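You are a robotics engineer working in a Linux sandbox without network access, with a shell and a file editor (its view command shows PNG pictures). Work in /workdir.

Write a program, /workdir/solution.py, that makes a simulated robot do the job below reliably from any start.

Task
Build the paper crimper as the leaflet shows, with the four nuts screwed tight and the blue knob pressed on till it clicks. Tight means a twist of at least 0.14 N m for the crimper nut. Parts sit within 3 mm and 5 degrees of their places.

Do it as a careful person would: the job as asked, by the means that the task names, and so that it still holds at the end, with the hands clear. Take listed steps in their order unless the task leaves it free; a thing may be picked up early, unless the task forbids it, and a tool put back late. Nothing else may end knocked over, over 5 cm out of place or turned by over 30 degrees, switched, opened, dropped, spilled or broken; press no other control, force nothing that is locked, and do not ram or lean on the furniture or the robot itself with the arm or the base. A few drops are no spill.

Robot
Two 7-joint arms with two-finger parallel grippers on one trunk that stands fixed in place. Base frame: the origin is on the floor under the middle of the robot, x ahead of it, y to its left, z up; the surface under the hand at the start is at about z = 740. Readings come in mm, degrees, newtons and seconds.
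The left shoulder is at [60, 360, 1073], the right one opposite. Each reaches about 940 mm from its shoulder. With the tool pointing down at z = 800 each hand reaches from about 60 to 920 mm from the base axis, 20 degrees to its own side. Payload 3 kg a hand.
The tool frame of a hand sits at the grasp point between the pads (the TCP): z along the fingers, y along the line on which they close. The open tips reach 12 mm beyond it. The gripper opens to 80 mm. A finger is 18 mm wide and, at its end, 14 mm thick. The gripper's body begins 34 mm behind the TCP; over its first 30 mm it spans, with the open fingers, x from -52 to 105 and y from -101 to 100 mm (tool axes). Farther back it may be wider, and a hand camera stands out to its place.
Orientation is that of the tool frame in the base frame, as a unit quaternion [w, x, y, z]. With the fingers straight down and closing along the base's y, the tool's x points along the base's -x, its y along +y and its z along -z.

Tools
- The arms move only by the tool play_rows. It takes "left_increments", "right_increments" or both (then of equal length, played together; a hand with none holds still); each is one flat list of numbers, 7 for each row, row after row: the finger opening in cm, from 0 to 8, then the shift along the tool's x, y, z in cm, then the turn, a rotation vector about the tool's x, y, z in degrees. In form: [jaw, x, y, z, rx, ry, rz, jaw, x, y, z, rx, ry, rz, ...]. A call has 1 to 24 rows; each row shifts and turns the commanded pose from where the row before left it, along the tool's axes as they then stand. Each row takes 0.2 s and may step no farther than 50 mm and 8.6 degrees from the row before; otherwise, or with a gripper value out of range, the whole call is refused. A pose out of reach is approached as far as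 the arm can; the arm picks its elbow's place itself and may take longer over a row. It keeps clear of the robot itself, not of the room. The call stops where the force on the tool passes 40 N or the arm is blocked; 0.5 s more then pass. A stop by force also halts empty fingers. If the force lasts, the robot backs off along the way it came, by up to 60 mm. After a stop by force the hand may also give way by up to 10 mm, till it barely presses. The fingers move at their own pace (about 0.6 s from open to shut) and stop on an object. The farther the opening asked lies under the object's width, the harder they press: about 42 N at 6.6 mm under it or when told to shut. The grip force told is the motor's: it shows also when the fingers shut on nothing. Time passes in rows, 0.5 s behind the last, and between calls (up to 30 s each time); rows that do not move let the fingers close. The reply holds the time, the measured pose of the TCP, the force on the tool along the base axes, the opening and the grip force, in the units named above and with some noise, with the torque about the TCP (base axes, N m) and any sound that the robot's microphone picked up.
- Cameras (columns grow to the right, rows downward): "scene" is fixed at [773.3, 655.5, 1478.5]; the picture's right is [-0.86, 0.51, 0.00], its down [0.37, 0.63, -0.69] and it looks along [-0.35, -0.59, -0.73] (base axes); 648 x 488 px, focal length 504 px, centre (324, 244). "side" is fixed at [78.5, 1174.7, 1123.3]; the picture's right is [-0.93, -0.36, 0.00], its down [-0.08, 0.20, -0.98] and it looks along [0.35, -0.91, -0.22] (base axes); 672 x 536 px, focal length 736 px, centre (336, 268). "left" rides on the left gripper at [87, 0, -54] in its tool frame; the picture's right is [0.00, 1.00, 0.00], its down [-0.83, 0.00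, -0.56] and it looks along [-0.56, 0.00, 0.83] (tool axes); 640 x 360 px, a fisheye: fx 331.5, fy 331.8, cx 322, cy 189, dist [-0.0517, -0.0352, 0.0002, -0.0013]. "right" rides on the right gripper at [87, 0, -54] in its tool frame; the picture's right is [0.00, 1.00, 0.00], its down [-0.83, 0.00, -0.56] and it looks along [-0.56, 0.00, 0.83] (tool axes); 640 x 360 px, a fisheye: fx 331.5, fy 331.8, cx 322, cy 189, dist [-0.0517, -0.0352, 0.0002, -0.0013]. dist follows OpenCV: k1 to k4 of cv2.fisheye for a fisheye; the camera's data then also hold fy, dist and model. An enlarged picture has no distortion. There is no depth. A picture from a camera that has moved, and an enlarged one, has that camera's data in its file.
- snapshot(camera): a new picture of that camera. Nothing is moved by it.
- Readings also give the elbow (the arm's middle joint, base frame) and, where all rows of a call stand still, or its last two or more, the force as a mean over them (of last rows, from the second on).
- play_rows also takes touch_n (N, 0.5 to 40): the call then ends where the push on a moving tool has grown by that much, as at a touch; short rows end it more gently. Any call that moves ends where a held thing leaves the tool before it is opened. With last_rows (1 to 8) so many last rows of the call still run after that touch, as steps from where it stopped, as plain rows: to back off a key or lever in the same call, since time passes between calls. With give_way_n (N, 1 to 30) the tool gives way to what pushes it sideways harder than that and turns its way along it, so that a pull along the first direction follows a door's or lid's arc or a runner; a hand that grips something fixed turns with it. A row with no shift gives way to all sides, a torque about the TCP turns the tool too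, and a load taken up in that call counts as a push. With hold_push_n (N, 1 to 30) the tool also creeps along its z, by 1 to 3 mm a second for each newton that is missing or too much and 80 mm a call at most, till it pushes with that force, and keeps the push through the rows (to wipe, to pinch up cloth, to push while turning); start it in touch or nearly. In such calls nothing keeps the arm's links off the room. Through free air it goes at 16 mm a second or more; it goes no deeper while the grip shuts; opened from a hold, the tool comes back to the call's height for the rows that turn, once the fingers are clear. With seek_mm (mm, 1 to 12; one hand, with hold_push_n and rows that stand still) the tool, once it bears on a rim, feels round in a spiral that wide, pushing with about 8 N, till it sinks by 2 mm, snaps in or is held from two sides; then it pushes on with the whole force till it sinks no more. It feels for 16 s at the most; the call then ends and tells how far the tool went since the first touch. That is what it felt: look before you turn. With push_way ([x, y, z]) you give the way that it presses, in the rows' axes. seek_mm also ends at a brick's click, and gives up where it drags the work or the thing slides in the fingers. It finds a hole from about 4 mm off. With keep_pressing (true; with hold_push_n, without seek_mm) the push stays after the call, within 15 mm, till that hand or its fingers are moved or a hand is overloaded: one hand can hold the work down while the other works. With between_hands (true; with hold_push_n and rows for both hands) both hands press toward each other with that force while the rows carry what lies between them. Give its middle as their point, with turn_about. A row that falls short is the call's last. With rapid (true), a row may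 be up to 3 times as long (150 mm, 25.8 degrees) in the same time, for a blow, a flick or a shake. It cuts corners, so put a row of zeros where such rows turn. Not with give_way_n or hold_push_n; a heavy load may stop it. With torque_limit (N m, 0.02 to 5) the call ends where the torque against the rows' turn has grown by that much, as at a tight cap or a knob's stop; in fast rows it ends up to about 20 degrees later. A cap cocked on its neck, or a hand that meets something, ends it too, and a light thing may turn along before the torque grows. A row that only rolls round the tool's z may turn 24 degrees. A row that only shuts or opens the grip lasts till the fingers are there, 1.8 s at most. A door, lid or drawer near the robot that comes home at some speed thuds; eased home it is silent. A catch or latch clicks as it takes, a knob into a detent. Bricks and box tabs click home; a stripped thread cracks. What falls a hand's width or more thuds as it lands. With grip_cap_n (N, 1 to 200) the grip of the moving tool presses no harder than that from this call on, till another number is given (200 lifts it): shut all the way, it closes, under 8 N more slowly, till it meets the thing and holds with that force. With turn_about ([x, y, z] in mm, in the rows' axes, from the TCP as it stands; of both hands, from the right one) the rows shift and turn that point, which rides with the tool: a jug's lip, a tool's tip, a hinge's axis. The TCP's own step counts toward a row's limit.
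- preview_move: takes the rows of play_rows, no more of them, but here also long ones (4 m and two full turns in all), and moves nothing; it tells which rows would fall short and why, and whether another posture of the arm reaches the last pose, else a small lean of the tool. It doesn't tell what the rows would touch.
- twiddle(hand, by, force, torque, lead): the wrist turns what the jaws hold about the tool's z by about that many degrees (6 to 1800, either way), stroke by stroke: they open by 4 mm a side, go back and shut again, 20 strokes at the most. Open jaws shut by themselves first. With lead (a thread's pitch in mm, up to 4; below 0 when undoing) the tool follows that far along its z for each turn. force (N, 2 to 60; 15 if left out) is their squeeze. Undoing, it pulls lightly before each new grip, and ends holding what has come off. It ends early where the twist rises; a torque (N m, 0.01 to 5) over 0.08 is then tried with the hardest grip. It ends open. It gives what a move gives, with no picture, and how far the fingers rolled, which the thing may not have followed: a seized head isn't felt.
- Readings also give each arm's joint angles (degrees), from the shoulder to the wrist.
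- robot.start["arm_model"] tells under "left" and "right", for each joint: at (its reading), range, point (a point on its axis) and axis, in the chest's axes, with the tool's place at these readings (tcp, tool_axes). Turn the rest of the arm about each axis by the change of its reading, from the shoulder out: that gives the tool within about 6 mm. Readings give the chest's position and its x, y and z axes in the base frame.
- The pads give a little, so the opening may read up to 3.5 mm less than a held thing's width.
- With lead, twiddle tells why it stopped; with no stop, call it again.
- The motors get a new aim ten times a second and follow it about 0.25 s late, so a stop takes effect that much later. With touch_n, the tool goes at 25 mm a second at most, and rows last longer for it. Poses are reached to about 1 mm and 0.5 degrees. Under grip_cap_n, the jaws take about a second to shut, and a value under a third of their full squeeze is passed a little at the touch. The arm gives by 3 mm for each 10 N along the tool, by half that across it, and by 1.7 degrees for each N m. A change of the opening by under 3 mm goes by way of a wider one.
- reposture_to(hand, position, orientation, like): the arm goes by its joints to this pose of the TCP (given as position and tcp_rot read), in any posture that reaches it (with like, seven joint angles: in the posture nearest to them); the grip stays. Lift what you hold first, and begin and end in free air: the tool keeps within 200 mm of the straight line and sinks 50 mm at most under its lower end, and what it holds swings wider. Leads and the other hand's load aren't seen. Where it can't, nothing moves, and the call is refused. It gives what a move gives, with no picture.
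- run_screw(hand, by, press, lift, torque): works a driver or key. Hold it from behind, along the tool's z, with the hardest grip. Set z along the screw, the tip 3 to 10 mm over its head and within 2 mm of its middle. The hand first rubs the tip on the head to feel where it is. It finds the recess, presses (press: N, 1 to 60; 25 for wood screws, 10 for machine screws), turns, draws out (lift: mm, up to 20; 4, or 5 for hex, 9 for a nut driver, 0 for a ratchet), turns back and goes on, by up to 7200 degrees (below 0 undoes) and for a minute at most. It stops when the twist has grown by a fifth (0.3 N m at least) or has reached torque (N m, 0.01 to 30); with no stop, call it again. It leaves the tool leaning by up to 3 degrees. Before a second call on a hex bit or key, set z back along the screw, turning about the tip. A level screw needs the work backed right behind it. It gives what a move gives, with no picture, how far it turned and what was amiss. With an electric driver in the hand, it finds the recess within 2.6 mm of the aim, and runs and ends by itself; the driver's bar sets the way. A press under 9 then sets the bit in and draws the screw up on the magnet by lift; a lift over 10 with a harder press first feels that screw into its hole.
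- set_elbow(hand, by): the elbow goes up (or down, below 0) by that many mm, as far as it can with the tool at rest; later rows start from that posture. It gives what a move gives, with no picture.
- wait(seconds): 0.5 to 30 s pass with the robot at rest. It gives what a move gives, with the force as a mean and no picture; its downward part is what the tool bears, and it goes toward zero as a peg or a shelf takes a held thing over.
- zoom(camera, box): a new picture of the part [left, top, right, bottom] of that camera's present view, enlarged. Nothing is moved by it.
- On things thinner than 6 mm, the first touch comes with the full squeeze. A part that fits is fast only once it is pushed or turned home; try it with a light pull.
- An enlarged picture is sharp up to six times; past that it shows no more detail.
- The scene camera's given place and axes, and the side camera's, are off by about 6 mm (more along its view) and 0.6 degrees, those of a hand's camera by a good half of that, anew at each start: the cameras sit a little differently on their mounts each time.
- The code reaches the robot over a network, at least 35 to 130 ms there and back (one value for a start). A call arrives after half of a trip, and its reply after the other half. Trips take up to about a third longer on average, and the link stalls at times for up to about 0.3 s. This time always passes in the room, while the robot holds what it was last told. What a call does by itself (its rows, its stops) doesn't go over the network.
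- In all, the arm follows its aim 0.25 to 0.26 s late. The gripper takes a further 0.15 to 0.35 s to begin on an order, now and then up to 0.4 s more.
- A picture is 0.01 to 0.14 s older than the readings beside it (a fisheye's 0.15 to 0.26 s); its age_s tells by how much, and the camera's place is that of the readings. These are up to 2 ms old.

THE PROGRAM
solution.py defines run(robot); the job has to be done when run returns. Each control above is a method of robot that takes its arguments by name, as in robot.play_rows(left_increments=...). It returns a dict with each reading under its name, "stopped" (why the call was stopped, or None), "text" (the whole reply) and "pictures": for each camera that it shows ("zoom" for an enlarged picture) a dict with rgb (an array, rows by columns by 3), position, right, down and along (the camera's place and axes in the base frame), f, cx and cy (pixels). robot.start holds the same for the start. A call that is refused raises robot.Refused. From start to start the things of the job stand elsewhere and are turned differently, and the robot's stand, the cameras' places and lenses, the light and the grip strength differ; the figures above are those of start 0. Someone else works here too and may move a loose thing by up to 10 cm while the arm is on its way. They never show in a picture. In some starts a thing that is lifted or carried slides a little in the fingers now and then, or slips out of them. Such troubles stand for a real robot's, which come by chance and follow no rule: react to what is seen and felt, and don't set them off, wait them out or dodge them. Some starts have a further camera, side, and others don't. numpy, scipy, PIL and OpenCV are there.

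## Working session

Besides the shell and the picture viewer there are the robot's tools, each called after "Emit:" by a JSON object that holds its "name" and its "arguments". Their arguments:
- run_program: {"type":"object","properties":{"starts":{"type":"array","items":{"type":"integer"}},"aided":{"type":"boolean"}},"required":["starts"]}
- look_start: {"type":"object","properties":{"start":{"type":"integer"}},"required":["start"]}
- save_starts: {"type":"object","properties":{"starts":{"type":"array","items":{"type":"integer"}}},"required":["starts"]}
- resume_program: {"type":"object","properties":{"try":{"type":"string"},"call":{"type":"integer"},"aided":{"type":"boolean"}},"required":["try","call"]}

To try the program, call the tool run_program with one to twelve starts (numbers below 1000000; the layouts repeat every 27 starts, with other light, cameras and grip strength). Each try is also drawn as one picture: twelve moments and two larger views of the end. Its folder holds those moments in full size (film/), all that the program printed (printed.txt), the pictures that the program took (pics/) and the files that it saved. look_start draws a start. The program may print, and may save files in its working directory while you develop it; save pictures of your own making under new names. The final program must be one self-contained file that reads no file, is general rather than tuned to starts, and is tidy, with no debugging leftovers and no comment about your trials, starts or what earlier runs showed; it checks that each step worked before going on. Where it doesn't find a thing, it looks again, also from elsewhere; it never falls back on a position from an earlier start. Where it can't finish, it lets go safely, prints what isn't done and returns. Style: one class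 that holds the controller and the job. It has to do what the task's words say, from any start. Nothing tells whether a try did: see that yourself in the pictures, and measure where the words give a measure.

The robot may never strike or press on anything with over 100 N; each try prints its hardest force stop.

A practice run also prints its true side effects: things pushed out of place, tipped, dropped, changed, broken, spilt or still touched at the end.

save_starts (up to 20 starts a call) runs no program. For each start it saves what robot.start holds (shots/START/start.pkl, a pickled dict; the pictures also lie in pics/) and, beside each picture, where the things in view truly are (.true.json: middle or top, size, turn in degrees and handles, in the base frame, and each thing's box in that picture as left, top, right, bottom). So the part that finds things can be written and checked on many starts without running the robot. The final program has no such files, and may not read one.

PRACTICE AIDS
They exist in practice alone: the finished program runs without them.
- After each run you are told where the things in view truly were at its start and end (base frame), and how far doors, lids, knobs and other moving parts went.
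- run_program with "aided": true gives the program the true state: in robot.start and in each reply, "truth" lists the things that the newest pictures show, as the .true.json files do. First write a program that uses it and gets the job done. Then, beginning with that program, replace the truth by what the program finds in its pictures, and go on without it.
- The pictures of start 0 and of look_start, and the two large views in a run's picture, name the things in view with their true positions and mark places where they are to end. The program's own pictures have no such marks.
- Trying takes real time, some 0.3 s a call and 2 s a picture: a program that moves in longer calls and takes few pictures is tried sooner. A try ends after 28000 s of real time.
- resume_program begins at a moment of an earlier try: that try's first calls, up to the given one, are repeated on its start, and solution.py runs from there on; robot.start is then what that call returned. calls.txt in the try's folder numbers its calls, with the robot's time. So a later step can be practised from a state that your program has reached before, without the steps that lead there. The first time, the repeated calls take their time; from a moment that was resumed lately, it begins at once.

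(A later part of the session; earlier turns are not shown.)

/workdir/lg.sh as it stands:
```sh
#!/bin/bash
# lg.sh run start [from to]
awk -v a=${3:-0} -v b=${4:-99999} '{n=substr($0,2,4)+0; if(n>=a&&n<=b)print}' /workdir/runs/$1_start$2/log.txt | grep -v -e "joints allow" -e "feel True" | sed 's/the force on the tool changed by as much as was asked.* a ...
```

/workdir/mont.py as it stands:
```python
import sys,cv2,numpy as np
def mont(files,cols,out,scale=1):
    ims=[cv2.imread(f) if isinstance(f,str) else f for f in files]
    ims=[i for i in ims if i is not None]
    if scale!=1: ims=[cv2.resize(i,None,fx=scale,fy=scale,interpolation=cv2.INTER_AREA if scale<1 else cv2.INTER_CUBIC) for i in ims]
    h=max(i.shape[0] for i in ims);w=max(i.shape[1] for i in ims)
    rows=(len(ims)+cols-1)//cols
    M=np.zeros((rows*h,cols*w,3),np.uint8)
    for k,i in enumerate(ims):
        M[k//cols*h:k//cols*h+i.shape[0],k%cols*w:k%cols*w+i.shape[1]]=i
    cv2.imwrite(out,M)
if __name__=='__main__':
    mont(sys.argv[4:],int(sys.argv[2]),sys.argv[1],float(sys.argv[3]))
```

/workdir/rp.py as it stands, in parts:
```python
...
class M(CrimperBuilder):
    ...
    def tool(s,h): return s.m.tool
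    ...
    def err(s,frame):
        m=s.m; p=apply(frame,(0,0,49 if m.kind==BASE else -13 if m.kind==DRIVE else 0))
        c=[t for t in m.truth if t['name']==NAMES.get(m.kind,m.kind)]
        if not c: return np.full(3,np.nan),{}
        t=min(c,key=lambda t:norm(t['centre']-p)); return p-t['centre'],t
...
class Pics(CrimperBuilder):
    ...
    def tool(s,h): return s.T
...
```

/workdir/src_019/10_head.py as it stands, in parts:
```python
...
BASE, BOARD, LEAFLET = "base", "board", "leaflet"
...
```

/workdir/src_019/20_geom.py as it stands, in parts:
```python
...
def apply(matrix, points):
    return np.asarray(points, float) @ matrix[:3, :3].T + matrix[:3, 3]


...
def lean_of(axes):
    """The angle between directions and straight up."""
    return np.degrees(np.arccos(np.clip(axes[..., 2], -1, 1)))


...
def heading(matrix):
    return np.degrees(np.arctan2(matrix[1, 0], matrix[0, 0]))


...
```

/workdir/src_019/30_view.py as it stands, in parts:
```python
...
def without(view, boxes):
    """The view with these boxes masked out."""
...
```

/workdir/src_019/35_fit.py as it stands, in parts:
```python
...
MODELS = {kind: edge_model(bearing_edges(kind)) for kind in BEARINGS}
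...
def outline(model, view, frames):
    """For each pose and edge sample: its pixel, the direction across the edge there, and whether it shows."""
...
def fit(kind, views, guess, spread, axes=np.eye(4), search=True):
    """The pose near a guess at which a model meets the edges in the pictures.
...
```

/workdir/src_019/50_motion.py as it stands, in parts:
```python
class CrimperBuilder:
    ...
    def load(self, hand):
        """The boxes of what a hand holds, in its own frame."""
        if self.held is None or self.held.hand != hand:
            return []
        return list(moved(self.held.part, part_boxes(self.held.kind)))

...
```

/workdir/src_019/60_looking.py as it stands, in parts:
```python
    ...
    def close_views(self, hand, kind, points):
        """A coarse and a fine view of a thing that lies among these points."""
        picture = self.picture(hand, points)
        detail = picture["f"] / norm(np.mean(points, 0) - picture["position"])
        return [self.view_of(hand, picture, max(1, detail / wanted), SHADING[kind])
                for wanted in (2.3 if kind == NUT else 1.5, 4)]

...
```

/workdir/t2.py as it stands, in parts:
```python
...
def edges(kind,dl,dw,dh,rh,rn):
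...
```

```bash
cd /workdir && ./lg.sh 019 44 1 60; echo ...; ./lg.sh 019 44 270 600
```

```text
[ 25 26.3] SETBACK the base was not found
[ 25 26.3] STEP get_ready cpu 7 wall 41
[ 25 26.3] survey
[ 51 59.0] surveyed base [601.1 -23. 749. ] head 0.9 lean 0.0 | err [3.1 7. 0. ] tyaw -90.0 ttilt 0 board [600.9 -23.8 749. ] leaflet [766. -25.6 740. ]
[ 51 59.0] sightings lower bearing 459,69 0.85; 715,373 0.80; 715,373 0.73; 803,-259 0.70; 487,-255 0.53; 531,357 0.51; 551,-247 0.49; 559,-243 0.47
[ 51 59.0] sightings drive roller 567,-271 0.74; 495,-279 0.74; 499,-279 0.66
[ 51 59.0] sightings middle bearing 451,337 0.99; 763,289 0.83; 759,293 0.78
[ 51 59.0] sightings nut 515,37 1.00; 567,89 1.00; 575,269 1.00; 575,265 0.99; 567,77 0.99; 719,197 0.96; 719,201 0.95; 431,325 0.47; 475,349 0.46
[ 51 59.0] sightings bearing cap 539,153 0.93; 451,213 0.89
[ 51 59.0] sightings knob 711,1 0.89; 719,5 0.80
[ 51 59.0] sightings top roller 567,-271 0.74; 495,-279 0.74; 499,-279 0.66
[ 57 73.2] measure left base sc 0.77 d [ 3.7 -5.7 -2.5] r [ 0.1 -0. -0.4] -> [604.7 -28.7 746.5] head 0.5 lean 0.1 | err [ 6.7 1.2 -2.5] tyaw -90.0 ttilt 0
...
[ 270 317.3] measure right drive roller sc 0.48 d [-0.1 -0.8 -2.2] r [-0.4 -0. 0.3] -> [597.6 -30.4 786.4] head 0.3 lean 90.4 | err [-0.3 0.6 -0.5] tyaw -170.0 ttilt 90
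[ 270 317.3] height_in -0.2
[ 270 317.3] STEP fill middle bearing cpu 45 wall 424
[ 283 329.8] lying score 0.74 off 1.7
[ 283 329.8] inspect middle bearing [451. 337.] sc 0.99 -> [448.6 333.1 763.2] head 25.1 lean 0.0 | err [-0.4 0.1 1.2] tyaw 115.0 ttilt 0
[ 285 329.8] choose left w 16 cost 0.08 pick [448.6 333.1 777.7 25.1 0. -0. 0. ] place [597.7 32.4 814.7 0. 0. -0. 0. ] seat 0.2s
[ 290 336.6] measure left middle bearing sc 0.77 d [-0.3 0. -0.3] r [0.1 0.3 0.1] -> [448.2 333.1 762.9] head 25.3 lean 0.3 | err [-0.8 0.1 0.9] tyaw 115.0 ttilt 0
[ 296 345.6] picked gap 16.1
[ 297 346.8] stopped: stopped in row 2 (left hand): the held thing left the tool; the comman at [446.7 332.2 845. ] F [-2. -0.6 1.9]
[ 297 346.8] SETBACK the left hand was stopped on its way: stopped in row 2 (left hand): the held thing left the tool; the commanded pose is now the measured one
[ 298 348.0] STEP fill middle bearing cpu 48 wall 469
[ 309 356.2] lying score 0.77 off 2.4
[ 309 356.2] inspect middle bearing [759. 281.] sc 0.98 -> [756.4 285.4 762. ] head 92.4 lean 0.7 | err [ 0.4 0.4 -0. ] tyaw 3.0 ttilt 0
[ 311 356.2] choose left w 16 cost 0.18 pick [756.2 285.5 776.5 -87.6 -0.4 -0.6 0. ] place [597.7 32.4 814.7 0. -0. 0. 0. ] seat 0.2s
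[ 317 365.7] measure left middle bearing sc 0.76 d [-0.1 -0.1 0.1] r [0.2 0.5 0.2] -> [756.3 285.3 762.1] head 92.6 lean 0.3 | err [0.3 0.3 0.1] tyaw 3.0 ttilt 0
[ 323 374.4] picked gap 15.5
[ 328 380.5] measure left base sc 0.58 d [0.2 0.1 0. ] r [ 0. -0. 0.] -> [598. -29.5 749. ] head 0.1 lean 0.0 | err [-0. 0.5 0. ] tyaw -90.0 ttilt 0
[ 329 380.5] measure left middle bearing sc 0.63 d [ 0.3 0.4 -0.1] r [-0.3 0.2 -0.3] -> [598.4 33.3 872.4] head 179.8 lean 0.5 | err [ 0.4 0.3 -0.6] tyaw 90.0 ttilt 1
[ 330 380.5] measure left middle bearing sc 0.59 d [ 0.5 0.4 -0.2] r [-0.3 0.1 -0.3] -> [598.6 33.3 872.2] head 179.8 lean 0.4 | err [ 0.6 0.3 -0.8] tyaw 90.0 ttilt 1
[ 335 386.8] stopped: stopped in row 3 (left hand): the force on the tool changed by as much at [596. 32.2 874.3] F [ 0.2 -0.4 -0.1]
[ 335 386.8] feel False off [-1.9 0.1 58.4] rot [-0.1 -0.1 0.1] F [ 0.2 -0.4 -0.1]
[ 339 389.3] measure left base sc 0.61 d [-0.1 -0.1 0.1] r [ 0. -0. 0.] -> [597.8 -29.5 749.1] head 0.1 lean 0.0 | err [-0.2 0.5 0.1] tyaw -90.0 ttilt 0
[ 340 389.3] measure left middle bearing sc 0.73 d [ 0. -0. -0.] r [-0.2 0.1 0.1] -> [597.4 31.8 873.7] head -179.8 lean 0.3 | err [ 0.4 0.8 -0.3] tyaw 90.0 ttilt 1
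[ 345 394.9] stopped: stopped in row 3 (left hand): the force on the tool changed by as much at [597.5 31.7 873.1] F [ 0.3 0.9 -0.4]
[ 345 394.9] feel False off [-0.2 -0.3 57.2] rot [ 0. -0.4 0. ] F [ 0.3 0.9 -0.4]
[ 346 417.4] text play_rows the left tool went since the first touch: [-4.3, 3.2, 0.0]
[ 346 417.4] let_go gap 15.5 part [593.2 35.1 799.8] head -178.6 lean 0.6 | err [ 0.2 0.1 -1.2] tyaw 92.0 ttilt 0
[ 351 423.7] measure left middle bearing sc 0.29 d [-0.7 2.2 -7.4] r [-0.5 -0.8 1.3] -> [597. 34.7 795.1] head 1.4 lean 0.9 | err [ 4. -0.3 -4.9] tyaw 92.0 ttilt 0
[ 352 423.7] measure left middle bearing sc 0.31 d [-0.1 1.9 -2.4] r [-0.9 0.1 0.6] -> [597.6 34.4 808.1] head 0.7 lean 0.9 | err [ 4.6 -0.6 8.1] tyaw 92.0 ttilt 0
[ 353 423.7] measure left middle bearing sc 0.25 d [0.3 0.7 6.8] r [ 0.4 0. -1.1] -> [598. 33.2 825.3] head -1.0 lean 0.4 | err [ 5. -1.8 25.3] tyaw 92.0 ttilt 0
[ 354 423.7] measure left middle bearing sc 0.26 d [-0.2 0.6 0.2] r [ 0.3 -0.8 -1. ] -> [597.6 33. 826.7] head -0.9 lean 0.8 | err [ 4.6 -2. 26.7] tyaw 92.0 ttilt 0
[ 355 423.7] measure left middle bearing sc 0.26 d [-0.5 0.4 -7.1] r [ 0.3 -0.1 -0.6] -> [597.2 32.8 827.5] head -0.5 lean 0.4 | err [ 4.2 -2.2 27.5] tyaw 92.0 ttilt 0
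[ 358 428.4] measure left base sc 0.56 d [-2.2 2.4 0. ] r [-0. 0. 2.] -> [595.7 -27.2 749.1] head 2.0 lean 0.0 | err [-0.3 0.8 0.1] tyaw -88.0 ttilt 0
[ 359 428.4] measure left middle bearing sc 0.68 d [-0.8 0.4 -2. ] r [ 0.4 -0.4 -0.4] -> [592.7 35.1 800.5] head 1.7 lean 0.6 | err [-0.3 0.1 0.5] tyaw 92.0 ttilt 0
[ 359 428.4] height_in -0.0
[ 359 428.4] STEP fill middle bearing cpu 56 wall 645
[ 359 428.4] survey
[ 385 459.1] surveyed base [595.5 -27.6 748.9] head 2.1 lean 0.0 | err [-0.5 0.4 -0.1] tyaw -88.0 ttilt 0 board [598.1 -29.8 748.9] leaflet [763. -30.4 739.9]
[ 385 459.1] sightings middle bearing 459,313 1.00; 455,309 0.97; 463,305 0.96; 563,85 0.45
[ 385 459.1] sightings bearing cap 535,145 0.99; 447,213 0.94; 447,213 0.89; 451,217 0.72
[ 385 459.1] sightings top roller 563,-271 0.85; 559,-259 0.79; 559,-275 0.51
[ 385 459.1] sightings knob 707,1 0.98; 707,-11 0.72; 707,13 0.65
[ 385 459.1] sightings nut 511,33 1.00; 567,85 1.00; 511,33 1.00; 563,85 1.00; 571,261 1.00; 563,85 1.00; 715,193 1.00; 715,189 0.96; 575,261 0.94; 563,81 0.92; 567,257 0.49
[ 395 479.8] lying score 0.73 off 1.6
[ 395 479.8] inspect middle bearing [459. 313.] sc 1.00 -> [458.1 313.3 757.3] head 31.5 lean 89.9 | err [0.1 0.3 0.3] tyaw -158.0 ttilt 90
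[ 397 479.8] choose left w 70 cost 1.08 pick [455.4 317.7 766.1 -58.6 -25.5 -16. 0. ] place [597.5 -80.7 805.5 92.1 -60. -2.2 0. ] seat 0.2s
[ 404 489.5] measure left middle bearing sc 0.77 d [ 0.4 0. -0.6] r [-0.3 0.4 -0. ] -> [458.5 313.3 756.7] head 31.5 lean 89.9 | err [ 0.5 0.3 -0.3] tyaw -158.0 ttilt 90
[ 410 498.0] picked gap 69.3
[ 416 506.6] measure left base sc 0.00 d [0. 0. 0.] r [ 0. 0. -0.] -> [595.5 -27.6 749. ] head 2.1 lean 0.0 | err [-0.5 0.4 0. ] tyaw -88.0 ttilt 0
[ 417 506.6] measure left base sc 0.69 d [-2. 4.8 -0. ] r [0. 0. 1.5] -> [593.4 -22.7 749. ] head 3.6 lean 0.0 | err [-2.6 5.3 0. ] tyaw -88.0 ttilt 0
[ 418 506.6] measure left middle bearing sc 0.69 d [-0.3 0.3 0.9] r [-0.9 -0.1 0.2] -> [596.7 -89.9 878.8] head -177.8 lean 179.1 | err [-0.3 0.1 1.8] tyaw 92.0 ttilt 180
[ 423 512.9] stopped: stopped in row 2 (left hand): the force on the tool changed by as much at [597.6 -76.1 865.2] F [0.6 0.6 0. ]
[ 423 512.9] feel False off [ 0.4 0.4 31.7] rot [ 0.2 0.1 -0.3] F [0.6 0.6 0. ]
[ 428 516.2] measure left base sc 0.00 d [0. 0. 0.] r [ 0. 0. -0.] -> [593.4 -22.7 749. ] head 3.6 lean 0.0 | err [-2.6 5.3 0. ] tyaw -88.0 ttilt 0
[ 429 516.2] measure left base sc 0.00 d [0. 0. 0.] r [ 0. 0. -0.] -> [593.4 -22.7 749. ] head 3.6 lean 0.0 | err [-2.6 5.3 0. ] tyaw -88.0 ttilt 0
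[ 430 516.2] measure left base sc 0.47 d [19.4 29.1 0. ] r [-0. 0. 4.] -> [612.9 6.3 749. ] head 7.6 lean 0.0 | err [16.9 34.3 0. ] tyaw -88.0 ttilt 0
[ 431 516.2] measure left middle bearing sc 0.77 d [-0. 0. 0.1] r [0. 0. 0.1] -> [597.7 -84.2 879.7] head -176.1 lean 179.8 | err [-0.3 -0.2 1.7] tyaw 94.0 ttilt 179
[ 436 525.1] stopped: stopped in row 4 (left hand): the force on the tool changed by as much at [620.5 -48.8 858.4] F [-0.9 -1.1 1.7]
[ 436 525.1] feel False off [ 0. -1.7 25. ] rot [ 0.1 -0. -0.2] F [-0.9 -1.1 1.7]
[ 437 526.4] stopped: stopped in row 3 (left hand): the force on the tool changed by as much at [620.9 -49.7 857.6] F [-0.2 -2. 1. ]
[ 437 526.4] feel False off [ 0.4 -0.9 24.2] rot [ 0.4 -0.1 0.3] F [-0.2 -2. 1. ]
[ 441 529.1] measure left base sc 0.00 d [0. 0. 0.] r [ 0. 0. -0.] -> [612.9 6.3 749. ] head 7.6 lean 0.0 | err [16.9 34.3 0. ] tyaw -88.0 ttilt 0
[ 442 529.1] measure left base sc 0.00 d [0. 0. 0.] r [ 0. 0. -0.] -> [612.9 6.3 749. ] head 7.6 lean 0.0 | err [16.9 34.3 0. ] tyaw -88.0 ttilt 0
[ 443 529.1] measure left base sc 0.00 d [0. 0. 0.] r [ 0. 0. -0.] -> [612.9 6.3 749. ] head 7.6 lean 0.0 | err [16.9 34.3 0. ] tyaw -88.0 ttilt 0
[ 443 529.1] SETBACK the base is not where it was
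[ 445 531.9] choose left w 70 cost 1.08 pick [455.4 317.7 766.1 -58.6 -25.5 -16. 0. ] place [ 476.2 -109.6 768.8 179.8 -0.2 -44.1 0. ] SPOT 0.1s
[ 453 550.1] stopped: stopped in row 13 (left hand): the force on the tool changed by as muc at [ 478.7 -106.7 770.5] F [ 0.2 -0.5 0.5]
[ 453 550.1] feel False off [2.5 2.9 5.7] rot [ 0.1 -0.1 0.1] F [ 0.2 -0.5 0.5]
[ 453 550.1] let_go gap 69.3 part [ 485.7 -107.1 765.6] head -89.8 lean 165.1 | err [ 0.7 -0.1 1.6] tyaw -180.0 ttilt 164
[ 455 552.8] STEP fill middle bearing cpu 78 wall 837
[ 472 573.3] lying score 0.73 off 4.7
[ 472 573.3] inspect middle bearing [ 483.2 -110. ] sc 1.10 -> [ 480.2 -106.6 762.2] head 90.2 lean 0.2 | err [0.2 0.4 0.2] tyaw -180.0 ttilt 180
[ 474 573.3] choose right w 16 cost 0.01 pick [ 480.1 -106.7 776.7 90.2 0.2 -0. 0. ] place [621.1 -55.1 815. 7.6 0. 0. -0. ] seat 0.1s
[ 480 581.9] measure right middle bearing sc 0.81 d [-0.5 -0.1 0.3] r [-0.4 -0.1 -0.1] -> [ 479.7 -106.7 762.4] head 90.1 lean 0.2 | err [-0.3 0.3 0.4] tyaw -180.0 ttilt 180
[ 482 585.0] stopped: stopped in row 3 (right hand): the force on the tool passed its limit at [ 479.8 -106.2 811.5] F [ 0.9 0.3 -0.2]
[ 482 585.0] feel False off [ 0.2 0.6 18.6] rot [ 0.3 -0.3 0.1] F [ 0.9 0.3 -0.2]
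[ 483 586.0] text play_rows stops so far: 1, the hardest at 40 N
[ 483 586.0] SETBACK a finger met something beside the middle bearing
[ 483 586.0] STEP fill middle bearing cpu 81 wall 875
[ 485 588.5] text play_rows stops so far: 1, the hardest at 40 N
[ 486 590.1] text play_rows stops so far: 1, the hardest at 40 N
[ 487 591.0] text play_rows stops so far: 1, the hardest at 40 N
[ 488 591.8] text play_rows stops so far: 1, the hardest at 40 N
[ 491 594.1] text play_rows stops so far: 1, the hardest at 40 N
[ 492 594.9] text play_rows stops so far: 1, the hardest at 40 N
[ 494 594.9] lying score 0.78 off 7.6
[ 494 594.9] inspect middle bearing [ 483. -111.] sc 0.99 -> [ 480. -106.6 762.1] head 90.1 lean 0.1 | err [0. 0.4 0.1] tyaw -180.0 ttilt 180
[ 496 594.9] choose right w 70 cost 1.28 pick [ 480. -106.6 776.6 0.1 -0. -0.1 0. ] place [621.1 -55.1 815. 97.6 -0. -0. 0. ] seat 0.2s
[ 497 598.2] text play_rows stops so far: 1, the hardest at 40 N
[ 498 599.5] text play_rows stops so far: 1, the hardest at 40 N
[ 499 600.3] text play_rows stops so far: 1, the hardest at 40 N
[ 500 600.3] measure right middle bearing sc 0.83 d [ 0.4 0.1 -0.1] r [-0. 0.1 -0.1] -> [ 480.4 -106.5 762. ] head 90.0 lean 0.1 | err [0.4 0.5 0. ] tyaw -180.0 ttilt 180
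[ 501 601.8] text play_rows stops so far: 1, the hardest at 40 N
[ 502 603.6] text play_rows stops so far: 1, the hardest at 40 N
[ 503 605.2] text play_rows stops so far: 1, the hardest at 40 N
[ 504 606.9] text play_rows stops so far: 1, the hardest at 40 N
[ 505 607.9] text play_rows stops so far: 1, the hardest at 40 N
[ 506 608.8] text play_rows stops so far: 1, the hardest at 40 N
[ 506 608.8] picked gap 69.3
[ 507 611.7] text play_rows stops so far: 1, the hardest at 40 N
[ 508 613.6] text play_rows stops so far: 1, the hardest at 40 N
[ 509 614.4] text play_rows stops so far: 1, the hardest at 40 N
[ 510 615.2] text play_rows stops so far: 1, the hardest at 40 N
[ 511 615.2] measure right base sc 0.18 d [4.3 2.6 0. ] r [-0. 0. 1.6] -> [617.2 9. 748.7] head 9.2 lean 0.0 | err [21.2 37. -0.3] tyaw -88.0 ttilt 0
[ 512 615.2] measure right base sc 0.24 d [ 17.6 -10.4 -0. ] r [-0. -0. -2.] -> [630.5 -4.1 748.6] head 5.7 lean 0.0 | err [34.5 23.9 -0.4] tyaw -88.0 ttilt 0
[ 513 615.2] measure right base sc 0.31 d [22.2 8.9 -0. ] r [ 0. -0. -7.] -> [635.1 15.3 748.7] head 0.7 lean 0.0 | err [39.1 43.3 -0.3] tyaw -88.0 ttilt 0
[ 514 615.2] measure right middle bearing sc 0.75 d [-0. -0.5 0.1] r [-0.1 -0.1 0.1] -> [620. -55.4 871.7] head -172.4 lean 0.4 | err [-0. 0.6 -0.3] tyaw -82.0 ttilt 180
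[ 515 618.8] text play_rows stops so far: 1, the hardest at 40 N
[ 516 619.9] text play_rows stops so far: 1, the hardest at 40 N
[ 517 620.7] text play_rows stops so far: 1, the hardest at 40 N
[ 518 621.5] text play_rows stops so far: 1, the hardest at 40 N
[ 519 625.1] stopped: stopped in row 15 (right hand): the force on the tool changed by as mu at [635.5 -47.3 826.6] F [ 0.5 -0.5 0.2]
[ 519 625.1] feel False off [-0.5 -0. 13.1] rot [-0.2 0. -0.1] F [ 0.5 -0.5 0.2]
[ 520 626.4] stopped: stopped in row 3 (right hand): the force on the tool changed by as muc at [635.1 -47.5 826.6] F [ 0.4 -1.5 1. ]
[ 520 626.4] feel False off [-0.4 -0.2 13.1] rot [0. 0. 0.] F [ 0.4 -1.5 1. ]
[ 520 626.4] let_go gap 69.3 part [635. -47. 811.8] head -179.4 lean 0.2 | err [-0. 1. -0.2] tyaw -89.0 ttilt 180
[ 521 628.0] text play_rows stops so far: 1, the hardest at 40 N
[ 522 629.7] text play_rows stops so far: 1, the hardest at 40 N
[ 523 630.5] text play_rows stops so far: 1, the hardest at 40 N
[ 524 631.8] text play_rows stops so far: 1, the hardest at 40 N
[ 525 631.8] measure right middle bearing sc 0.17 d [-0.2 0.2 0.4] r [-0.1 -0.5 0.1] -> [635.7 -46.5 802.5] head 0.8 lean 0.5 | err [-11.3 2.5 28.5] tyaw -88.0 ttilt 160
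[ 526 631.8] measure right middle bearing sc 0.17 d [-0.3 0. -6.9] r [-0.1 -0.1 -0.2] -> [635.6 -46.7 803.3] head 0.5 lean 0.1 | err [-11.4 2.3 29.3] tyaw -88.0 ttilt 160
[ 527 631.8] measure right middle bearing sc 0.18 d [-0.7 0.1 3.2] r [ 0.1 -0. -0.3] -> [635.2 -46.6 821.4] head 0.4 lean 0.1 | err [-11.8 2.4 47.4] tyaw -88.0 ttilt 160
[ 528 631.8] measure right middle bearing sc 0.17 d [-0.4 -0.4 -3.6] r [ 0.1 0. -0.4] -> [635.5 -47.1 822.5] head 0.3 lean 0.1 | err [-11.5 1.9 48.5] tyaw -88.0 ttilt 160
[ 529 631.8] measure right middle bearing sc 0.13 d [0.5 0.1 7.8] r [ 0.1 -0.1 0.3] -> [636.4 -46.6 842. ] head 1.0 lean 0.1 | err [-10.6 2.4 68. ] tyaw -88.0 ttilt 160
[ 530 636.4] text play_rows stops so far: 1, the hardest at 40 N
[ 531 637.2] text play_rows stops so far: 1, the hardest at 40 N
[ 532 638.1] text play_rows stops so far: 1, the hardest at 40 N
[ 533 638.1] measure right base sc 0.15 d [-0.6 -0.4 0. ] r [-0. -0. 0.6] -> [634.5 14.9 748.7] head 1.3 lean 0.0 | err [38.5 42.9 -0.3] tyaw -88.0 ttilt 0
[ 534 638.1] measure right base sc 0.19 d [25.6 -6.6 0. ] r [-0. 0. 3.4] -> [660.8 8.7 748.7] head 4.1 lean 0.0 | err [64.8 36.7 -0.3] tyaw -88.0 ttilt 0
[ 535 638.1] measure right base sc 0.20 d [26.9 -8.2 0. ] r [-0. -0. 5.2] -> [662.1 7.1 748.7] head 5.9 lean 0.0 | err [66.1 35.1 -0.3] tyaw -88.0 ttilt 0
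[ 535 638.1] SETBACK the base is not where it was
[ 535 638.1] survey
[ 536 641.8] text play_rows stops so far: 1, the hardest at 40 N
[ 537 642.7] text play_rows stops so far: 1, the hardest at 40 N
[ 538 643.5] text play_rows stops so far: 1, the hardest at 40 N
[ 540 645.4] text play_rows stops so far: 1, the hardest at 40 N
[ 541 646.2] text play_rows stops so far: 1, the hardest at 40 N
[ 543 648.2] text play_rows stops so far: 1, the hardest at 40 N
[ 544 649.7] text reposture_to stops so far: 1, the hardest at 40 N
[ 545 651.4] text play_rows stops so far: 1, the hardest at 40 N
[ 546 652.2] text play_rows stops so far: 1, the hardest at 40 N
[ 548 654.1] text play_rows stops so far: 1, the hardest at 40 N
[ 549 655.0] text play_rows stops so far: 1, the hardest at 40 N
[ 550 655.8] text play_rows stops so far: 1, the hardest at 40 N
[ 552 658.3] text play_rows stops so far: 1, the hardest at 40 N
[ 553 659.6] text reposture_to stops so far: 1, the hardest at 40 N
[ 554 660.5] text play_rows stops so far: 1, the hardest at 40 N
[ 556 662.2] text play_rows stops so far: 1, the hardest at 40 N
[ 557 663.0] text play_rows stops so far: 1, the hardest at 40 N
[ 558 663.9] text play_rows stops so far: 1, the hardest at 40 N
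[ 559 663.9] surveyed base [595.6 -27.9 748.9] head 1.9 lean 0.0 | err [-0.4 0.1 -0.1] tyaw -88.0 ttilt 0 board [598.3 -29.6 748.9] leaflet [763.4 -30.1 739.9]
[ 559 663.9] sightings nut 511,33 1.00; 563,85 1.00; 571,261 1.00; 571,261 1.00; 715,193 0.98; 571,257 0.96; 563,81 0.96; 715,193 0.93; 651,-27 0.91; 563,77 0.51
[ 559 663.9] sightings knob 711,1 0.95; 699,5 0.74; 707,9 0.72
[ 559 663.9] sightings top roller 563,-263 0.78; 567,-263 0.72
[ 559 663.9] sightings bearing cap 443,209 0.97; 447,213 0.96; 447,213 0.95; 535,149 0.93; 447,209 0.88
[ 559 663.9] STEP fill middle bearing cpu 100 wall 1013
[ 560 676.2] text play_rows stops so far: 1, the hardest at 40 N
[ 561 676.2] measure left middle bearing sc 0.18 d [-0.7 -0.6 -1.9] r [ 0.2 -0.2 0.4] -> [597. -90.5 800.4] head 2.3 lean 0.3 | err [-50. -41.5 26.4] tyaw -88.0 ttilt 160
[ 562 676.2] measure left middle bearing sc 0.12 d [ 0. -0.1 1.4] r [ 0.3 -0. -0. ] -> [597.7 -90. 811.7] head 1.9 lean 0.3 | err [-49.3 -41. 37.7] tyaw -88.0 ttilt 160
[ 563 676.2] measure left middle bearing sc 0.15 d [ 0.1 0.1 -0.8] r [0.4 0.5 0.1] -> [597.8 -89.8 817.6] head 2.0 lean 0.6 | err [-49.2 -40.8 43.6] tyaw -88.0 ttilt 160
[ 564 676.2] measure left middle bearing sc 0.11 d [ 0.1 0. -0.2] r [-0.1 0.6 0.1] -> [597.8 -89.8 826.2] head 2.0 lean 0.6 | err [-49.2 -40.8 52.2] tyaw -88.0 ttilt 160
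[ 565 676.2] measure left middle bearing sc 0.13 d [0.2 0.2 0.3] r [0.2 0.7 0.1] -> [597.9 -89.6 834.6] head 2.0 lean 0.7 | err [-49.1 -40.6 60.6] tyaw -88.0 ttilt 160
[ 566 680.5] text play_rows stops so far: 1, the hardest at 40 N
[ 567 681.4] text play_rows stops so far: 1, the hardest at 40 N
[ 568 681.4] measure left base sc 0.62 d [-0. 0.2 -0.1] r [-0. 0. 0.1] -> [595.6 -27.7 748.9] head 2.0 lean 0.0 | err [-0.4 0.3 -0.1] tyaw -88.0 ttilt 0
[ 569 681.4] measure left middle bearing sc 0.18 d [-0. -0.4 7.4] r [-0.1 0.2 0.7] -> [597.8 -90. 809.9] head 2.7 lean 0.3 | err [-49.2 -41. 35.9] tyaw -88.0 ttilt 160
[ 570 681.4] measure left middle bearing sc 0.20 d [-0.3 -0.1 0.1] r [-0.2 0.1 0.5] -> [597.5 -89.8 810.6] head 2.6 lean 0.2 | err [-49.5 -40.8 36.6] tyaw -88.0 ttilt 160
[ 571 681.4] measure left middle bearing sc 0.14 d [-0.1 -0. -0.7] r [-0.1 -0.4 -0.2] -> [597.7 -89.6 817.8] head 1.8 lean 0.4 | err [-49.3 -40.6 43.8] tyaw -88.0 ttilt 160
[ 572 681.4] measure left middle bearing sc 0.13 d [ 0. -0.3 -0.1] r [-0.1 0. -0.4] -> [597.8 -89.9 826.4] head 1.7 lean 0.1 | err [-49.2 -40.9 52.4] tyaw -88.0 ttilt 160
[ 573 681.4] measure left middle bearing sc 0.16 d [ 0.2 -0.2 0.8] r [-0.4 0.3 0. ] -> [598. -89.8 835.3] head 2.1 lean 0.5 | err [-49. -40.8 61.3] tyaw -88.0 ttilt 160
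[ 574 686.2] text play_rows stops so far: 1, the hardest at 40 N
[ 575 687.1] text play_rows stops so far: 1, the hardest at 40 N
[ 576 687.1] measure left base sc 0.62 d [ 0.1 0.1 -0.2] r [-0. -0. 0.] -> [595.7 -27.6 748.8] head 2.1 lean 0.0 | err [-0.3 0.4 -0.2] tyaw -88.0 ttilt 0
[ 577 687.1] measure left middle bearing sc 0.20 d [ 0.2 -1.6 -2.2] r [ 0.3 -0.1 0.6] -> [598.1 -91.1 800.4] head 2.6 lean 0.3 | err [-48.9 -42.1 26.4] tyaw -88.0 ttilt 160
[ 578 687.1] measure left middle bearing sc 0.17 d [-0.3 -1.7 -7.9] r [ 0.3 -0.1 0.6] -> [597.6 -91.2 802.7] head 2.7 lean 0.3 | err [-49.4 -42.2 28.7] tyaw -88.0 ttilt 160
[ 579 687.1] measure left middle bearing sc 0.09 d [-0. 0. -1.1] r [-0. 0.1 -0. ] -> [597.9 -89.5 817.5] head 2.0 lean 0.1 | err [-49.1 -40.5 43.5] tyaw -88.0 ttilt 160
[ 580 687.1] measure left middle bearing sc 0.11 d [ 0. -0.4 0.2] r [0.2 0.1 0. ] -> [598. -89.9 826.7] head 2.1 lean 0.3 | err [-49. -40.9 52.7] tyaw -88.0 ttilt 160
[ 581 687.1] measure left middle bearing sc 0.19 d [-0.2 2.1 1.9] r [-0.2 0. -0.6] -> [597.7 -87.4 836.5] head 1.4 lean 0.2 | err [-49.3 -38.4 62.5] tyaw -88.0 ttilt 160
[ 582 691.9] text play_rows stops so far: 1, the hardest at 40 N
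[ 583 693.9] text play_rows stops so far: 1, the hardest at 40 N
[ 584 694.7] text play_rows stops so far: 1, the hardest at 40 N
[ 585 695.6] text play_rows stops so far: 1, the hardest at 40 N
[ 586 695.6] measure left base sc 0.70 d [ 0.3 0.2 -0. ] r [-0. 0. -0.1] -> [596. -27.4 749. ] head 2.0 lean 0.0 | err [0. 0.6 0. ] tyaw -88.0 ttilt 0
[ 587 695.6] measure left middle bearing sc 0.14 d [ 0.5 0. -1.6] r [0.1 0.1 0.1] -> [598.6 -89.4 800.9] head 2.1 lean 0.1 | err [-48.4 -40.4 26.9] tyaw -88.0 ttilt 160
[ 588 695.6] measure left middle bearing sc 0.13 d [-0.2 -0. 0.7] r [ 0.3 -0.6 -1. ] -> [597.9 -89.4 811.2] head 1.0 lean 0.7 | err [-49.1 -40.4 37.2] tyaw -88.0 ttilt 160
[ 589 695.6] measure left middle bearing sc 0.12 d [-0.3 0.2 -6.8] r [ 0.2 -0.7 -0.9] -> [597.9 -89.2 811.7] head 1.1 lean 0.7 | err [-49.1 -40.2 37.7] tyaw -88.0 ttilt 160
[ 590 695.6] measure left middle bearing sc 0.08 d [ 0.1 -0.5 10.9] r [ 0.1 -0.8 -1. ] -> [598.2 -89.9 837.5] head 0.9 lean 0.8 | err [-48.8 -40.9 63.5] tyaw -88.0 ttilt 160
[ 591 695.6] measure left middle bearing sc 0.09 d [-0.1 -0.1 4. ] r [ 0.1 -0.2 -0.3] -> [598. -89.5 838.5] head 1.7 lean 0.3 | err [-49. -40.5 64.5] tyaw -88.0 ttilt 160
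[ 591 695.6] SETBACK the middle bearing is not seen in its place
[ 591 695.6] STEP fill middle bearing cpu 108 wall 1085
[ 591 695.6] survey
[ 592 701.5] text play_rows stops so far: 1, the hardest at 40 N
[ 593 703.8] text play_rows stops so far: 1, the hardest at 40 N
[ 594 705.9] text play_rows stops so far: 1, the hardest at 40 N
[ 595 707.3] text reposture_to stops so far: 1, the hardest at 40 N
[ 596 708.2] text play_rows stops so far: 1, the hardest at 40 N
[ 598 710.1] text play_rows stops so far: 1, the hardest at 40 N
[ 599 710.9] text play_rows stops so far: 1, the hardest at 40 N
[ 600 711.8] text play_rows stops so far: 1, the hardest at 40 N
```

```bash
cd /workdir && cat > t_base.py <<'EOF'
from rp import *
import sys
out=[]
for f in sorted(glob.glob('runs/019_*/m*.pkl')):
    m=pickle.load(open(f,'rb'))
    if m['kind']!=BASE or m['spread'][2]>1: continue
    s=M(f); m=s.m
    margin = (2 * max(m.spread[:3]) + 3) * np.r_[np.eye(3), -np.eye(3)]
    points = (apply(m.guess, MODELS[BASE].edges[0])[:, None] + margin).reshape(-1, 3)
    coarse, fine = (without(v, m.hidden) for v in s.close_views(m.hand, BASE, points))
    sh=outline(MODELS[BASE],coarse,m.guess[None])[2][0]
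    z=MODELS[BASE].edges[0][:,2]
    plate=(sh&(z<20)).sum(); tops=(sh&(z>97)).sum(); fl=(sh&(z>20)&(z<97)).sum()
    e,t=s.err(m.frame)
    r=fit(BASE,[coarse],m.frame,(1,1,.2,.05,.05,.5),search=False)
    out.append((f,m.spread[0],plate,tops,fl,r.score,norm(e[:2]),heading(m.frame)-t.get('yaw',0)-90,lean_of(-m.tool[:3,2]),len(m.hidden)))
pickle.dump(out,open('base_stats.pkl','wb'))
print(len(out),len(z),(z<20).sum(),(z>97).sum())
EOF
time python t_base.py && python - <<'EOF'
import pickle,numpy as np
o=pickle.load(open('/workdir/base_stats.pkl','rb'))
a=np.array([x[1:] for x in o],float)
tot=a[:,1:4].sum(1)
print(np.percentile(tot,[0,1,2,5,10,25,50,75,100]))
print('score',np.percentile(a[:,4],[0,1,2,5,10,25,50,75,100]).round(2))
for x,t in zip(o,tot):
    if t<90 or x[5]<0.42 or x[6]>1.2 or x[1]>2: print(x[0][5:],x[1],x[2:5],'sc %.2f err %.1f rot %.1f lean %.0f hid %d'%x[5:])
EOF
```

```text
356 154 58 48
[  6.    7.1   8.2  75.   83.  107.  154.  154.  154. ]
score [0.   0.   0.17 0.38 0.4  0.48 0.53 0.61 0.95]
019_start15/m0250.pkl 2 (np.int64(36), np.int64(24), np.int64(24)) sc 0.85 err 0.4 rot 0.2 lean 0 hid 2
019_start15/m0436.pkl 2 (np.int64(36), np.int64(24), np.int64(24)) sc 0.75 err 0.2 rot 0.2 lean 0 hid 2
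019_start15/m0566.pkl 2 (np.int64(33), np.int64(24), np.int64(24)) sc 0.66 err 0.2 rot -0.0 lean 0 hid 1
019_start15/m0577.pkl 2 (np.int64(34), np.int64(24), np.int64(24)) sc 0.62 err 0.2 rot 0.0 lean 1 hid 1
019_start15/m0686.pkl 2 (np.int64(58), np.int64(48), np.int64(48)) sc 0.39 err 0.9 rot 0.8 lean 0 hid 0
019_start15/m0687.pkl 8 (np.int64(58), np.int64(48), np.int64(48)) sc 0.39 err 0.7 rot 0.7 lean 0 hid 0
019_start15/m0688.pkl 20 (np.int64(58), np.int64(48), np.int64(48)) sc 0.39 err 0.7 rot 0.7 lean 0 hid 0
019_start15/m0725.pkl 2 (np.int64(58), np.int64(48), np.int64(48)) sc 0.41 err 0.7 rot -0.1 lean 0 hid 0
019_start15/m0791.pkl 2 (np.int64(44), np.int64(19), np.int64(24)) sc 0.57 err 0.6 rot -0.1 lean 0 hid 1
019_start2/m0223.pkl 2 (np.int64(36), np.int64(24), np.int64(24)) sc 0.76 err 0.2 rot 0.1 lean 0 hid 2
019_start2/m0347.pkl 2 (np.int64(38), np.int64(24), np.int64(24)) sc 0.74 err 0.5 rot -0.0 lean 0 hid 2
019_start2/m0519.pkl 2 (np.int64(39), np.int64(12), np.int64(19)) sc 0.74 err 0.3 rot 0.1 lean 15 hid 1
019_start2/m0734.pkl 2 (np.int64(35), np.int64(24), np.int64(24)) sc 0.70 err 0.5 rot 0.3 lean 0 hid 1
019_start24/m0249.pkl 2 (np.int64(29), np.int64(24), np.int64(22)) sc 0.71 err 0.2 rot -0.1 lean 15 hid 2
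019_start24/m0375.pkl 2 (np.int64(34), np.int64(24), np.int64(24)) sc 0.70 err 0.3 rot 0.1 lean 0 hid 2
019_start24/m0514.pkl 2 (np.int64(34), np.int64(24), np.int64(24)) sc 0.79 err 0.2 rot 0.1 lean 0 hid 1
019_start24/m0525.pkl 2 (np.int64(34), np.int64(24), np.int64(24)) sc 0.79 err 0.4 rot 0.1 lean 0 hid 1
019_start24/m0816.pkl 2 (np.int64(39), np.int64(16), np.int64(29)) sc 0.42 err 0.7 rot -0.1 lean 0 hid 1
019_start24/m0826.pkl 2 (np.int64(38), np.int64(24), np.int64(27)) sc 0.49 err 0.5 rot 0.1 lean 1 hid 1
019_start32/m0229.pkl 2 (np.int64(40), np.int64(24), np.int64(24)) sc 0.66 err 0.1 rot 0.0 lean 15 hid 2
019_start32/m0374.pkl 2 (np.int64(37), np.int64(24), np.int64(24)) sc 0.68 err 0.2 rot 0.1 lean 0 hid 2
019_start32/m0499.pkl 2 (np.int64(45), np.int64(19), np.int64(22)) sc 0.61 err 0.1 rot 0.0 lean 0 hid 1
019_start32/m0764.pkl 2 (np.int64(34), np.int64(24), np.int64(24)) sc 0.54 err 0.7 rot -0.4 lean 1 hid 1
019_start32/m0783.pkl 2 (np.int64(58), np.int64(48), np.int64(48)) sc 0.37 err 1.1 rot -0.0 lean 0 hid 0
019_start32/m0784.pkl 8 (np.int64(58), np.int64(48), np.int64(48)) sc 0.38 err 0.9 rot -0.1 lean 0 hid 0
019_start32/m0785.pkl 20 (np.int64(58), np.int64(48), np.int64(48)) sc 0.39 err 0.8 rot -0.1 lean 0 hid 0
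019_start32/m0797.pkl 2 (np.int64(58), np.int64(48), np.int64(48)) sc 0.39 err 0.9 rot -0.2 lean 0 hid 0
019_start32/m0798.pkl 8 (np.int64(58), np.int64(48), np.int64(48)) sc 0.41 err 0.6 rot -0.3 lean 0 hid 0
019_start32/m0810.pkl 2 (np.int64(58), np.int64(48), np.int64(48)) sc 0.40 err 1.2 rot 0.4 lean 0 hid 0
019_start32/m0811.pkl 8 (np.int64(58), np.int64(48), np.int64(48)) sc 0.42 err 1.1 rot 0.3 lean 0 hid 0
019_start32/m0823.pkl 2 (np.int64(58), np.int64(48), np.int64(48)) sc 0.38 err 1.0 rot 0.2 lean 0 hid 0
019_start32/m0824.pkl 8 (np.int64(58), np.int64(48), np.int64(48)) sc 0.40 err 0.7 rot 0.1 lean 0 hid 0
019_start32/m0825.pkl 20 (np.int64(58), np.int64(48), np.int64(48)) sc 0.40 err 0.7 rot 0.1 lean 0 hid 0
019_start32/m0980.pkl 2 (np.int64(31), np.int64(24), np.int64(24)) sc 0.69 err 0.4 rot 0.1 lean 20 hid 1
019_start32/m1244.pkl 2 (np.int64(58), np.int64(48), np.int64(48)) sc 0.41 err 0.5 rot 0.3 lean 0 hid 0
019_start37/m0249.pkl 2 (np.int64(35), np.int64(24), np.int64(24)) sc 0.81 err 0.2 rot -0.1 lean 0 hid 2
019_start37/m0294.pkl 2 (np.int64(10), np.int64(0), np.int64(0)) sc 0.95 err 0.2 rot -0.1 lean 60 hid 1
019_start37/m0334.pkl 2 (np.int64(33), np.int64(20), np.int64(24)) sc 0.67 err 0.5 rot -0.1 lean 0 hid 1
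019_start37/m0382.pkl 2 (np.int64(35), np.int64(24), np.int64(24)) sc 0.72 err 0.1 rot -0.0 lean 0 hid 2
019_start37/m0514.pkl 2 (np.int64(39), np.int64(12), np.int64(16)) sc 0.68 err 0.2 rot -0.2 lean 15 hid 1
019_start37/m0711.pkl 2 (np.int64(27), np.int64(24), np.int64(24)) sc 0.44 err 0.6 rot 0.2 lean 15 hid 1
019_start37/m0849.pkl 2 (np.int64(58), np.int64(48), np.int64(48)) sc 0.35 err 0.3 rot -0.3 lean 0 hid 0
019_start37/m0850.pkl 8 (np.int64(58), np.int64(48), np.int64(48)) sc 0.39 err 0.3 rot -0.2 lean 0 hid 0
019_start37/m0851.pkl 20 (np.int64(58), np.int64(48), np.int64(48)) sc 0.38 err 0.4 rot -0.2 lean 0 hid 0
019_start37/m0868.pkl 2 (np.int64(58), np.int64(48), np.int64(48)) sc 0.38 err 0.9 rot 0.0 lean 0 hid 0
019_start37/m0869.pkl 8 (np.int64(58), np.int64(48), np.int64(48)) sc 0.36 err 1.0 rot -0.0 lean 0 hid 0
019_start37/m0870.pkl 20 (np.int64(58), np.int64(48), np.int64(48)) sc 0.35 err 0.9 rot -0.0 lean 0 hid 0
019_start37/m1012.pkl 2 (np.int64(58), np.int64(48), np.int64(48)) sc 0.40 err 0.5 rot 0.1 lean 0 hid 0
019_start37/m1013.pkl 8 (np.int64(58), np.int64(48), np.int64(48)) sc 0.43 err 0.5 rot 0.3 lean 0 hid 0
019_start37/m1245.pkl 2 (np.int64(58), np.int64(48), np.int64(48)) sc 0.41 err 0.1 rot 0.3 lean 0 hid 0
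019_start40/m0228.pkl 2 (np.int64(23), np.int64(24), np.int64(24)) sc 0.78 err 0.2 rot 0.1 lean 0 hid 2
019_start40/m0392.pkl 2 (np.int64(23), np.int64(24), np.int64(24)) sc 0.70 err 0.1 rot 0.1 lean 0 hid 2
019_start40/m0609.pkl 2 (np.int64(34), np.int64(20), np.int64(24)) sc 0.56 err 0.2 rot -0.1 lean 0 hid 1
019_start40/m0720.pkl 2 (np.int64(34), np.int64(24), np.int64(24)) sc 0.57 err 0.3 rot -0.4 lean 0 hid 1
019_start40/m0826.pkl 2 (np.int64(58), np.int64(48), np.int64(48)) sc 0.41 err 0.1 rot -0.1 lean 0 hid 0
019_start44/m0258.pkl 2 (np.int64(35), np.int64(24), np.int64(24)) sc 0.76 err 0.5 rot 0.0 lean 0 hid 2
019_start44/m0416.pkl 2 (np.int64(6), np.int64(0), np.int64(0)) sc 0.00 err 0.7 rot 0.1 lean 60 hid 1
019_start44/m0417.pkl 8 (np.int64(6), np.int64(0), np.int64(0)) sc 0.73 err 5.9 rot 1.6 lean 60 hid 1
019_start44/m0428.pkl 2 (np.int64(6), np.int64(0), np.int64(0)) sc 0.00 err 5.9 rot 1.6 lean 59 hid 1
019_start44/m0429.pkl 8 (np.int64(8), np.int64(0), np.int64(0)) sc 0.00 err 5.9 rot 1.6 lean 59 hid 1
019_start44/m0430.pkl 20 (np.int64(8), np.int64(0), np.int64(0)) sc 0.50 err 38.3 rot 5.6 lean 59 hid 1
019_start44/m0441.pkl 2 (np.int64(6), np.int64(0), np.int64(0)) sc 0.00 err 38.3 rot 5.6 lean 59 hid 1
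019_start44/m0442.pkl 8 (np.int64(8), np.int64(0), np.int64(0)) sc 0.00 err 38.3 rot 5.6 lean 59 hid 1
019_start44/m0443.pkl 20 (np.int64(8), np.int64(0), np.int64(0)) sc 0.00 err 38.3 rot 5.6 lean 59 hid 1
019_start44/m0511.pkl 2 (np.int64(33), np.int64(40), np.int64(48)) sc 0.17 err 42.6 rot 7.2 lean 0 hid 1
019_start44/m0512.pkl 8 (np.int64(33), np.int64(40), np.int64(48)) sc 0.27 err 42.0 rot 3.7 lean 0 hid 1
019_start44/m0513.pkl 20 (np.int64(33), np.int64(13), np.int64(38)) sc 0.31 err 58.3 rot -1.3 lean 0 hid 1
019_start44/m0533.pkl 2 (np.int64(58), np.int64(36), np.int64(36)) sc 0.16 err 57.6 rot -0.7 lean 0 hid 0
019_start44/m0534.pkl 8 (np.int64(58), np.int64(36), np.int64(36)) sc 0.22 err 74.4 rot 2.1 lean 0 hid 0
019_start44/m0535.pkl 20 (np.int64(58), np.int64(36), np.int64(36)) sc 0.20 err 74.8 rot 3.9 lean 0 hid 0
019_start44/m0805.pkl 2 (np.int64(41), np.int64(24), np.int64(24)) sc 0.67 err 0.6 rot -0.1 lean 0 hid 2
019_start44/m1084.pkl 2 (np.int64(58), np.int64(48), np.int64(48)) sc 0.39 err 0.3 rot -0.3 lean 0 hid 0
019_start44/m1085.pkl 8 (np.int64(58), np.int64(48), np.int64(48)) sc 0.42 err 0.3 rot -0.1 lean 0 hid 0
019_start44/m1099.pkl 2 (np.int64(58), np.int64(48), np.int64(48)) sc 0.41 err 0.5 rot 0.2 lean 0 hid 0
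019_start44/m1183.pkl 2 (np.int64(34), np.int64(24), np.int64(24)) sc 0.54 err 1.0 rot 0.5 lean 0 hid 1
019_start44/m1269.pkl 2 (np.int64(58), np.int64(48), np.int64(48)) sc 0.39 err 0.6 rot -0.4 lean 0 hid 1
019_start44/m1270.pkl 8 (np.int64(58), np.int64(48), np.int64(48)) sc 0.38 err 0.6 rot -0.2 lean 0 hid 1
019_start44/m1271.pkl 20 (np.int64(58), np.int64(48), np.int64(48)) sc 0.44 err 0.5 rot -0.4 lean 0 hid 1
019_start44/m1309.pkl 2 (np.int64(58), np.int64(48), np.int64(48)) sc 0.40 err 0.6 rot -0.2 lean 0 hid 0
019_start44/m1310.pkl 8 (np.int64(58), np.int64(48), np.int64(48)) sc 0.38 err 0.6 rot -0.2 lean 0 hid 0
019_start44/m1311.pkl 20 (np.int64(58), np.int64(48), np.int64(48)) sc 0.38 err 0.7 rot -0.3 lean 0 hid 0
019_start44/m1323.pkl 2 (np.int64(58), np.int64(48), np.int64(48)) sc 0.38 err 0.6 rot -0.2 lean 0 hid 0
019_start44/m1324.pkl 8 (np.int64(58), np.int64(48), np.int64(48)) sc 0.42 err 0.5 rot -0.3 lean 0 hid 0
019_start45/m0134.pkl 2 (np.int64(48), np.int64(24), np.int64(24)) sc 0.74 err 1.2 rot 0.2 lean 60 hid 1
019_start45/m0233.pkl 2 (np.int64(37), np.int64(24), np.int64(24)) sc 0.82 err 0.7 rot -0.0 lean 0 hid 2
019_start45/m0359.pkl 2 (np.int64(37), np.int64(24), np.int64(24)) sc 0.70 err 0.3 rot -0.1 lean 0 hid 2
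019_start45/m0706.pkl 2 (np.int64(35), np.int64(12), np.int64(21)) sc 0.69 err 0.9 rot -0.0 lean 14 hid 1
019_start45/m0717.pkl 2 (np.int64(38), np.int64(12), np.int64(20)) sc 0.65 err 0.8 rot 0.0 lean 17 hid 1
019_start45/m0853.pkl 2 (np.int64(58), np.int64(48), np.int64(48)) sc 0.41 err 1.1 rot -0.2 lean 0 hid 0
019_start45/m0854.pkl 8 (np.int64(58), np.int64(48), np.int64(48)) sc 0.41 err 0.5 rot 0.3 lean 0 hid 0
019_start45/m0867.pkl 2 (np.int64(58), np.int64(48), np.int64(48)) sc 0.41 err 0.4 rot 0.1 lean 0 hid 0
019_start45/m0868.pkl 8 (np.int64(58), np.int64(48), np.int64(48)) sc 0.42 err 0.6 rot -0.0 lean 0 hid 0
019_start6/m0223.pkl 2 (np.int64(22), np.int64(24), np.int64(24)) sc 0.70 err 0.2 rot -0.0 lean 0 hid 2
019_start6/m0349.pkl 2 (np.int64(22), np.int64(24), np.int64(24)) sc 0.66 err 0.3 rot -0.1 lean 0 hid 2
019_start7/m0217.pkl 2 (np.int64(40), np.int64(24), np.int64(24)) sc 0.85 err 0.0 rot -0.1 lean 0 hid 2
019_start7/m0354.pkl 2 (np.int64(40), np.int64(24), np.int64(24)) sc 0.72 err 0.1 rot -0.1 lean 0 hid 2
019_start7/m0494.pkl 2 (np.int64(31), np.int64(24), np.int64(24)) sc 0.56 err 0.3 rot -0.2 lean 15 hid 1
019_start7/m0505.pkl 2 (np.int64(31), np.int64(24), np.int64(24)) sc 0.49 err 0.9 rot -0.7 lean 15 hid 1
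019_start7/m0520.pkl 2 (np.int64(58), np.int64(48), np.int64(48)) sc 0.41 err 0.3 rot -0.0 lean 0 hid 0
019_start7/m0624.pkl 2 (np.int64(34), np.int64(24), np.int64(24)) sc 0.56 err 0.5 rot 0.2 lean 0 hid 1
019_start7/m0804.pkl 2 (np.int64(37), np.int64(24), np.int64(24)) sc 0.41 err 1.3 rot -0.4 lean 15 hid 1
019_start7/m0805.pkl 8 (np.int64(37), np.int64(24), np.int64(24)) sc 0.41 err 1.0 rot 0.2 lean 15 hid 1
real	1m7.093s
user	1m5.040s
sys	0m1.722s
```

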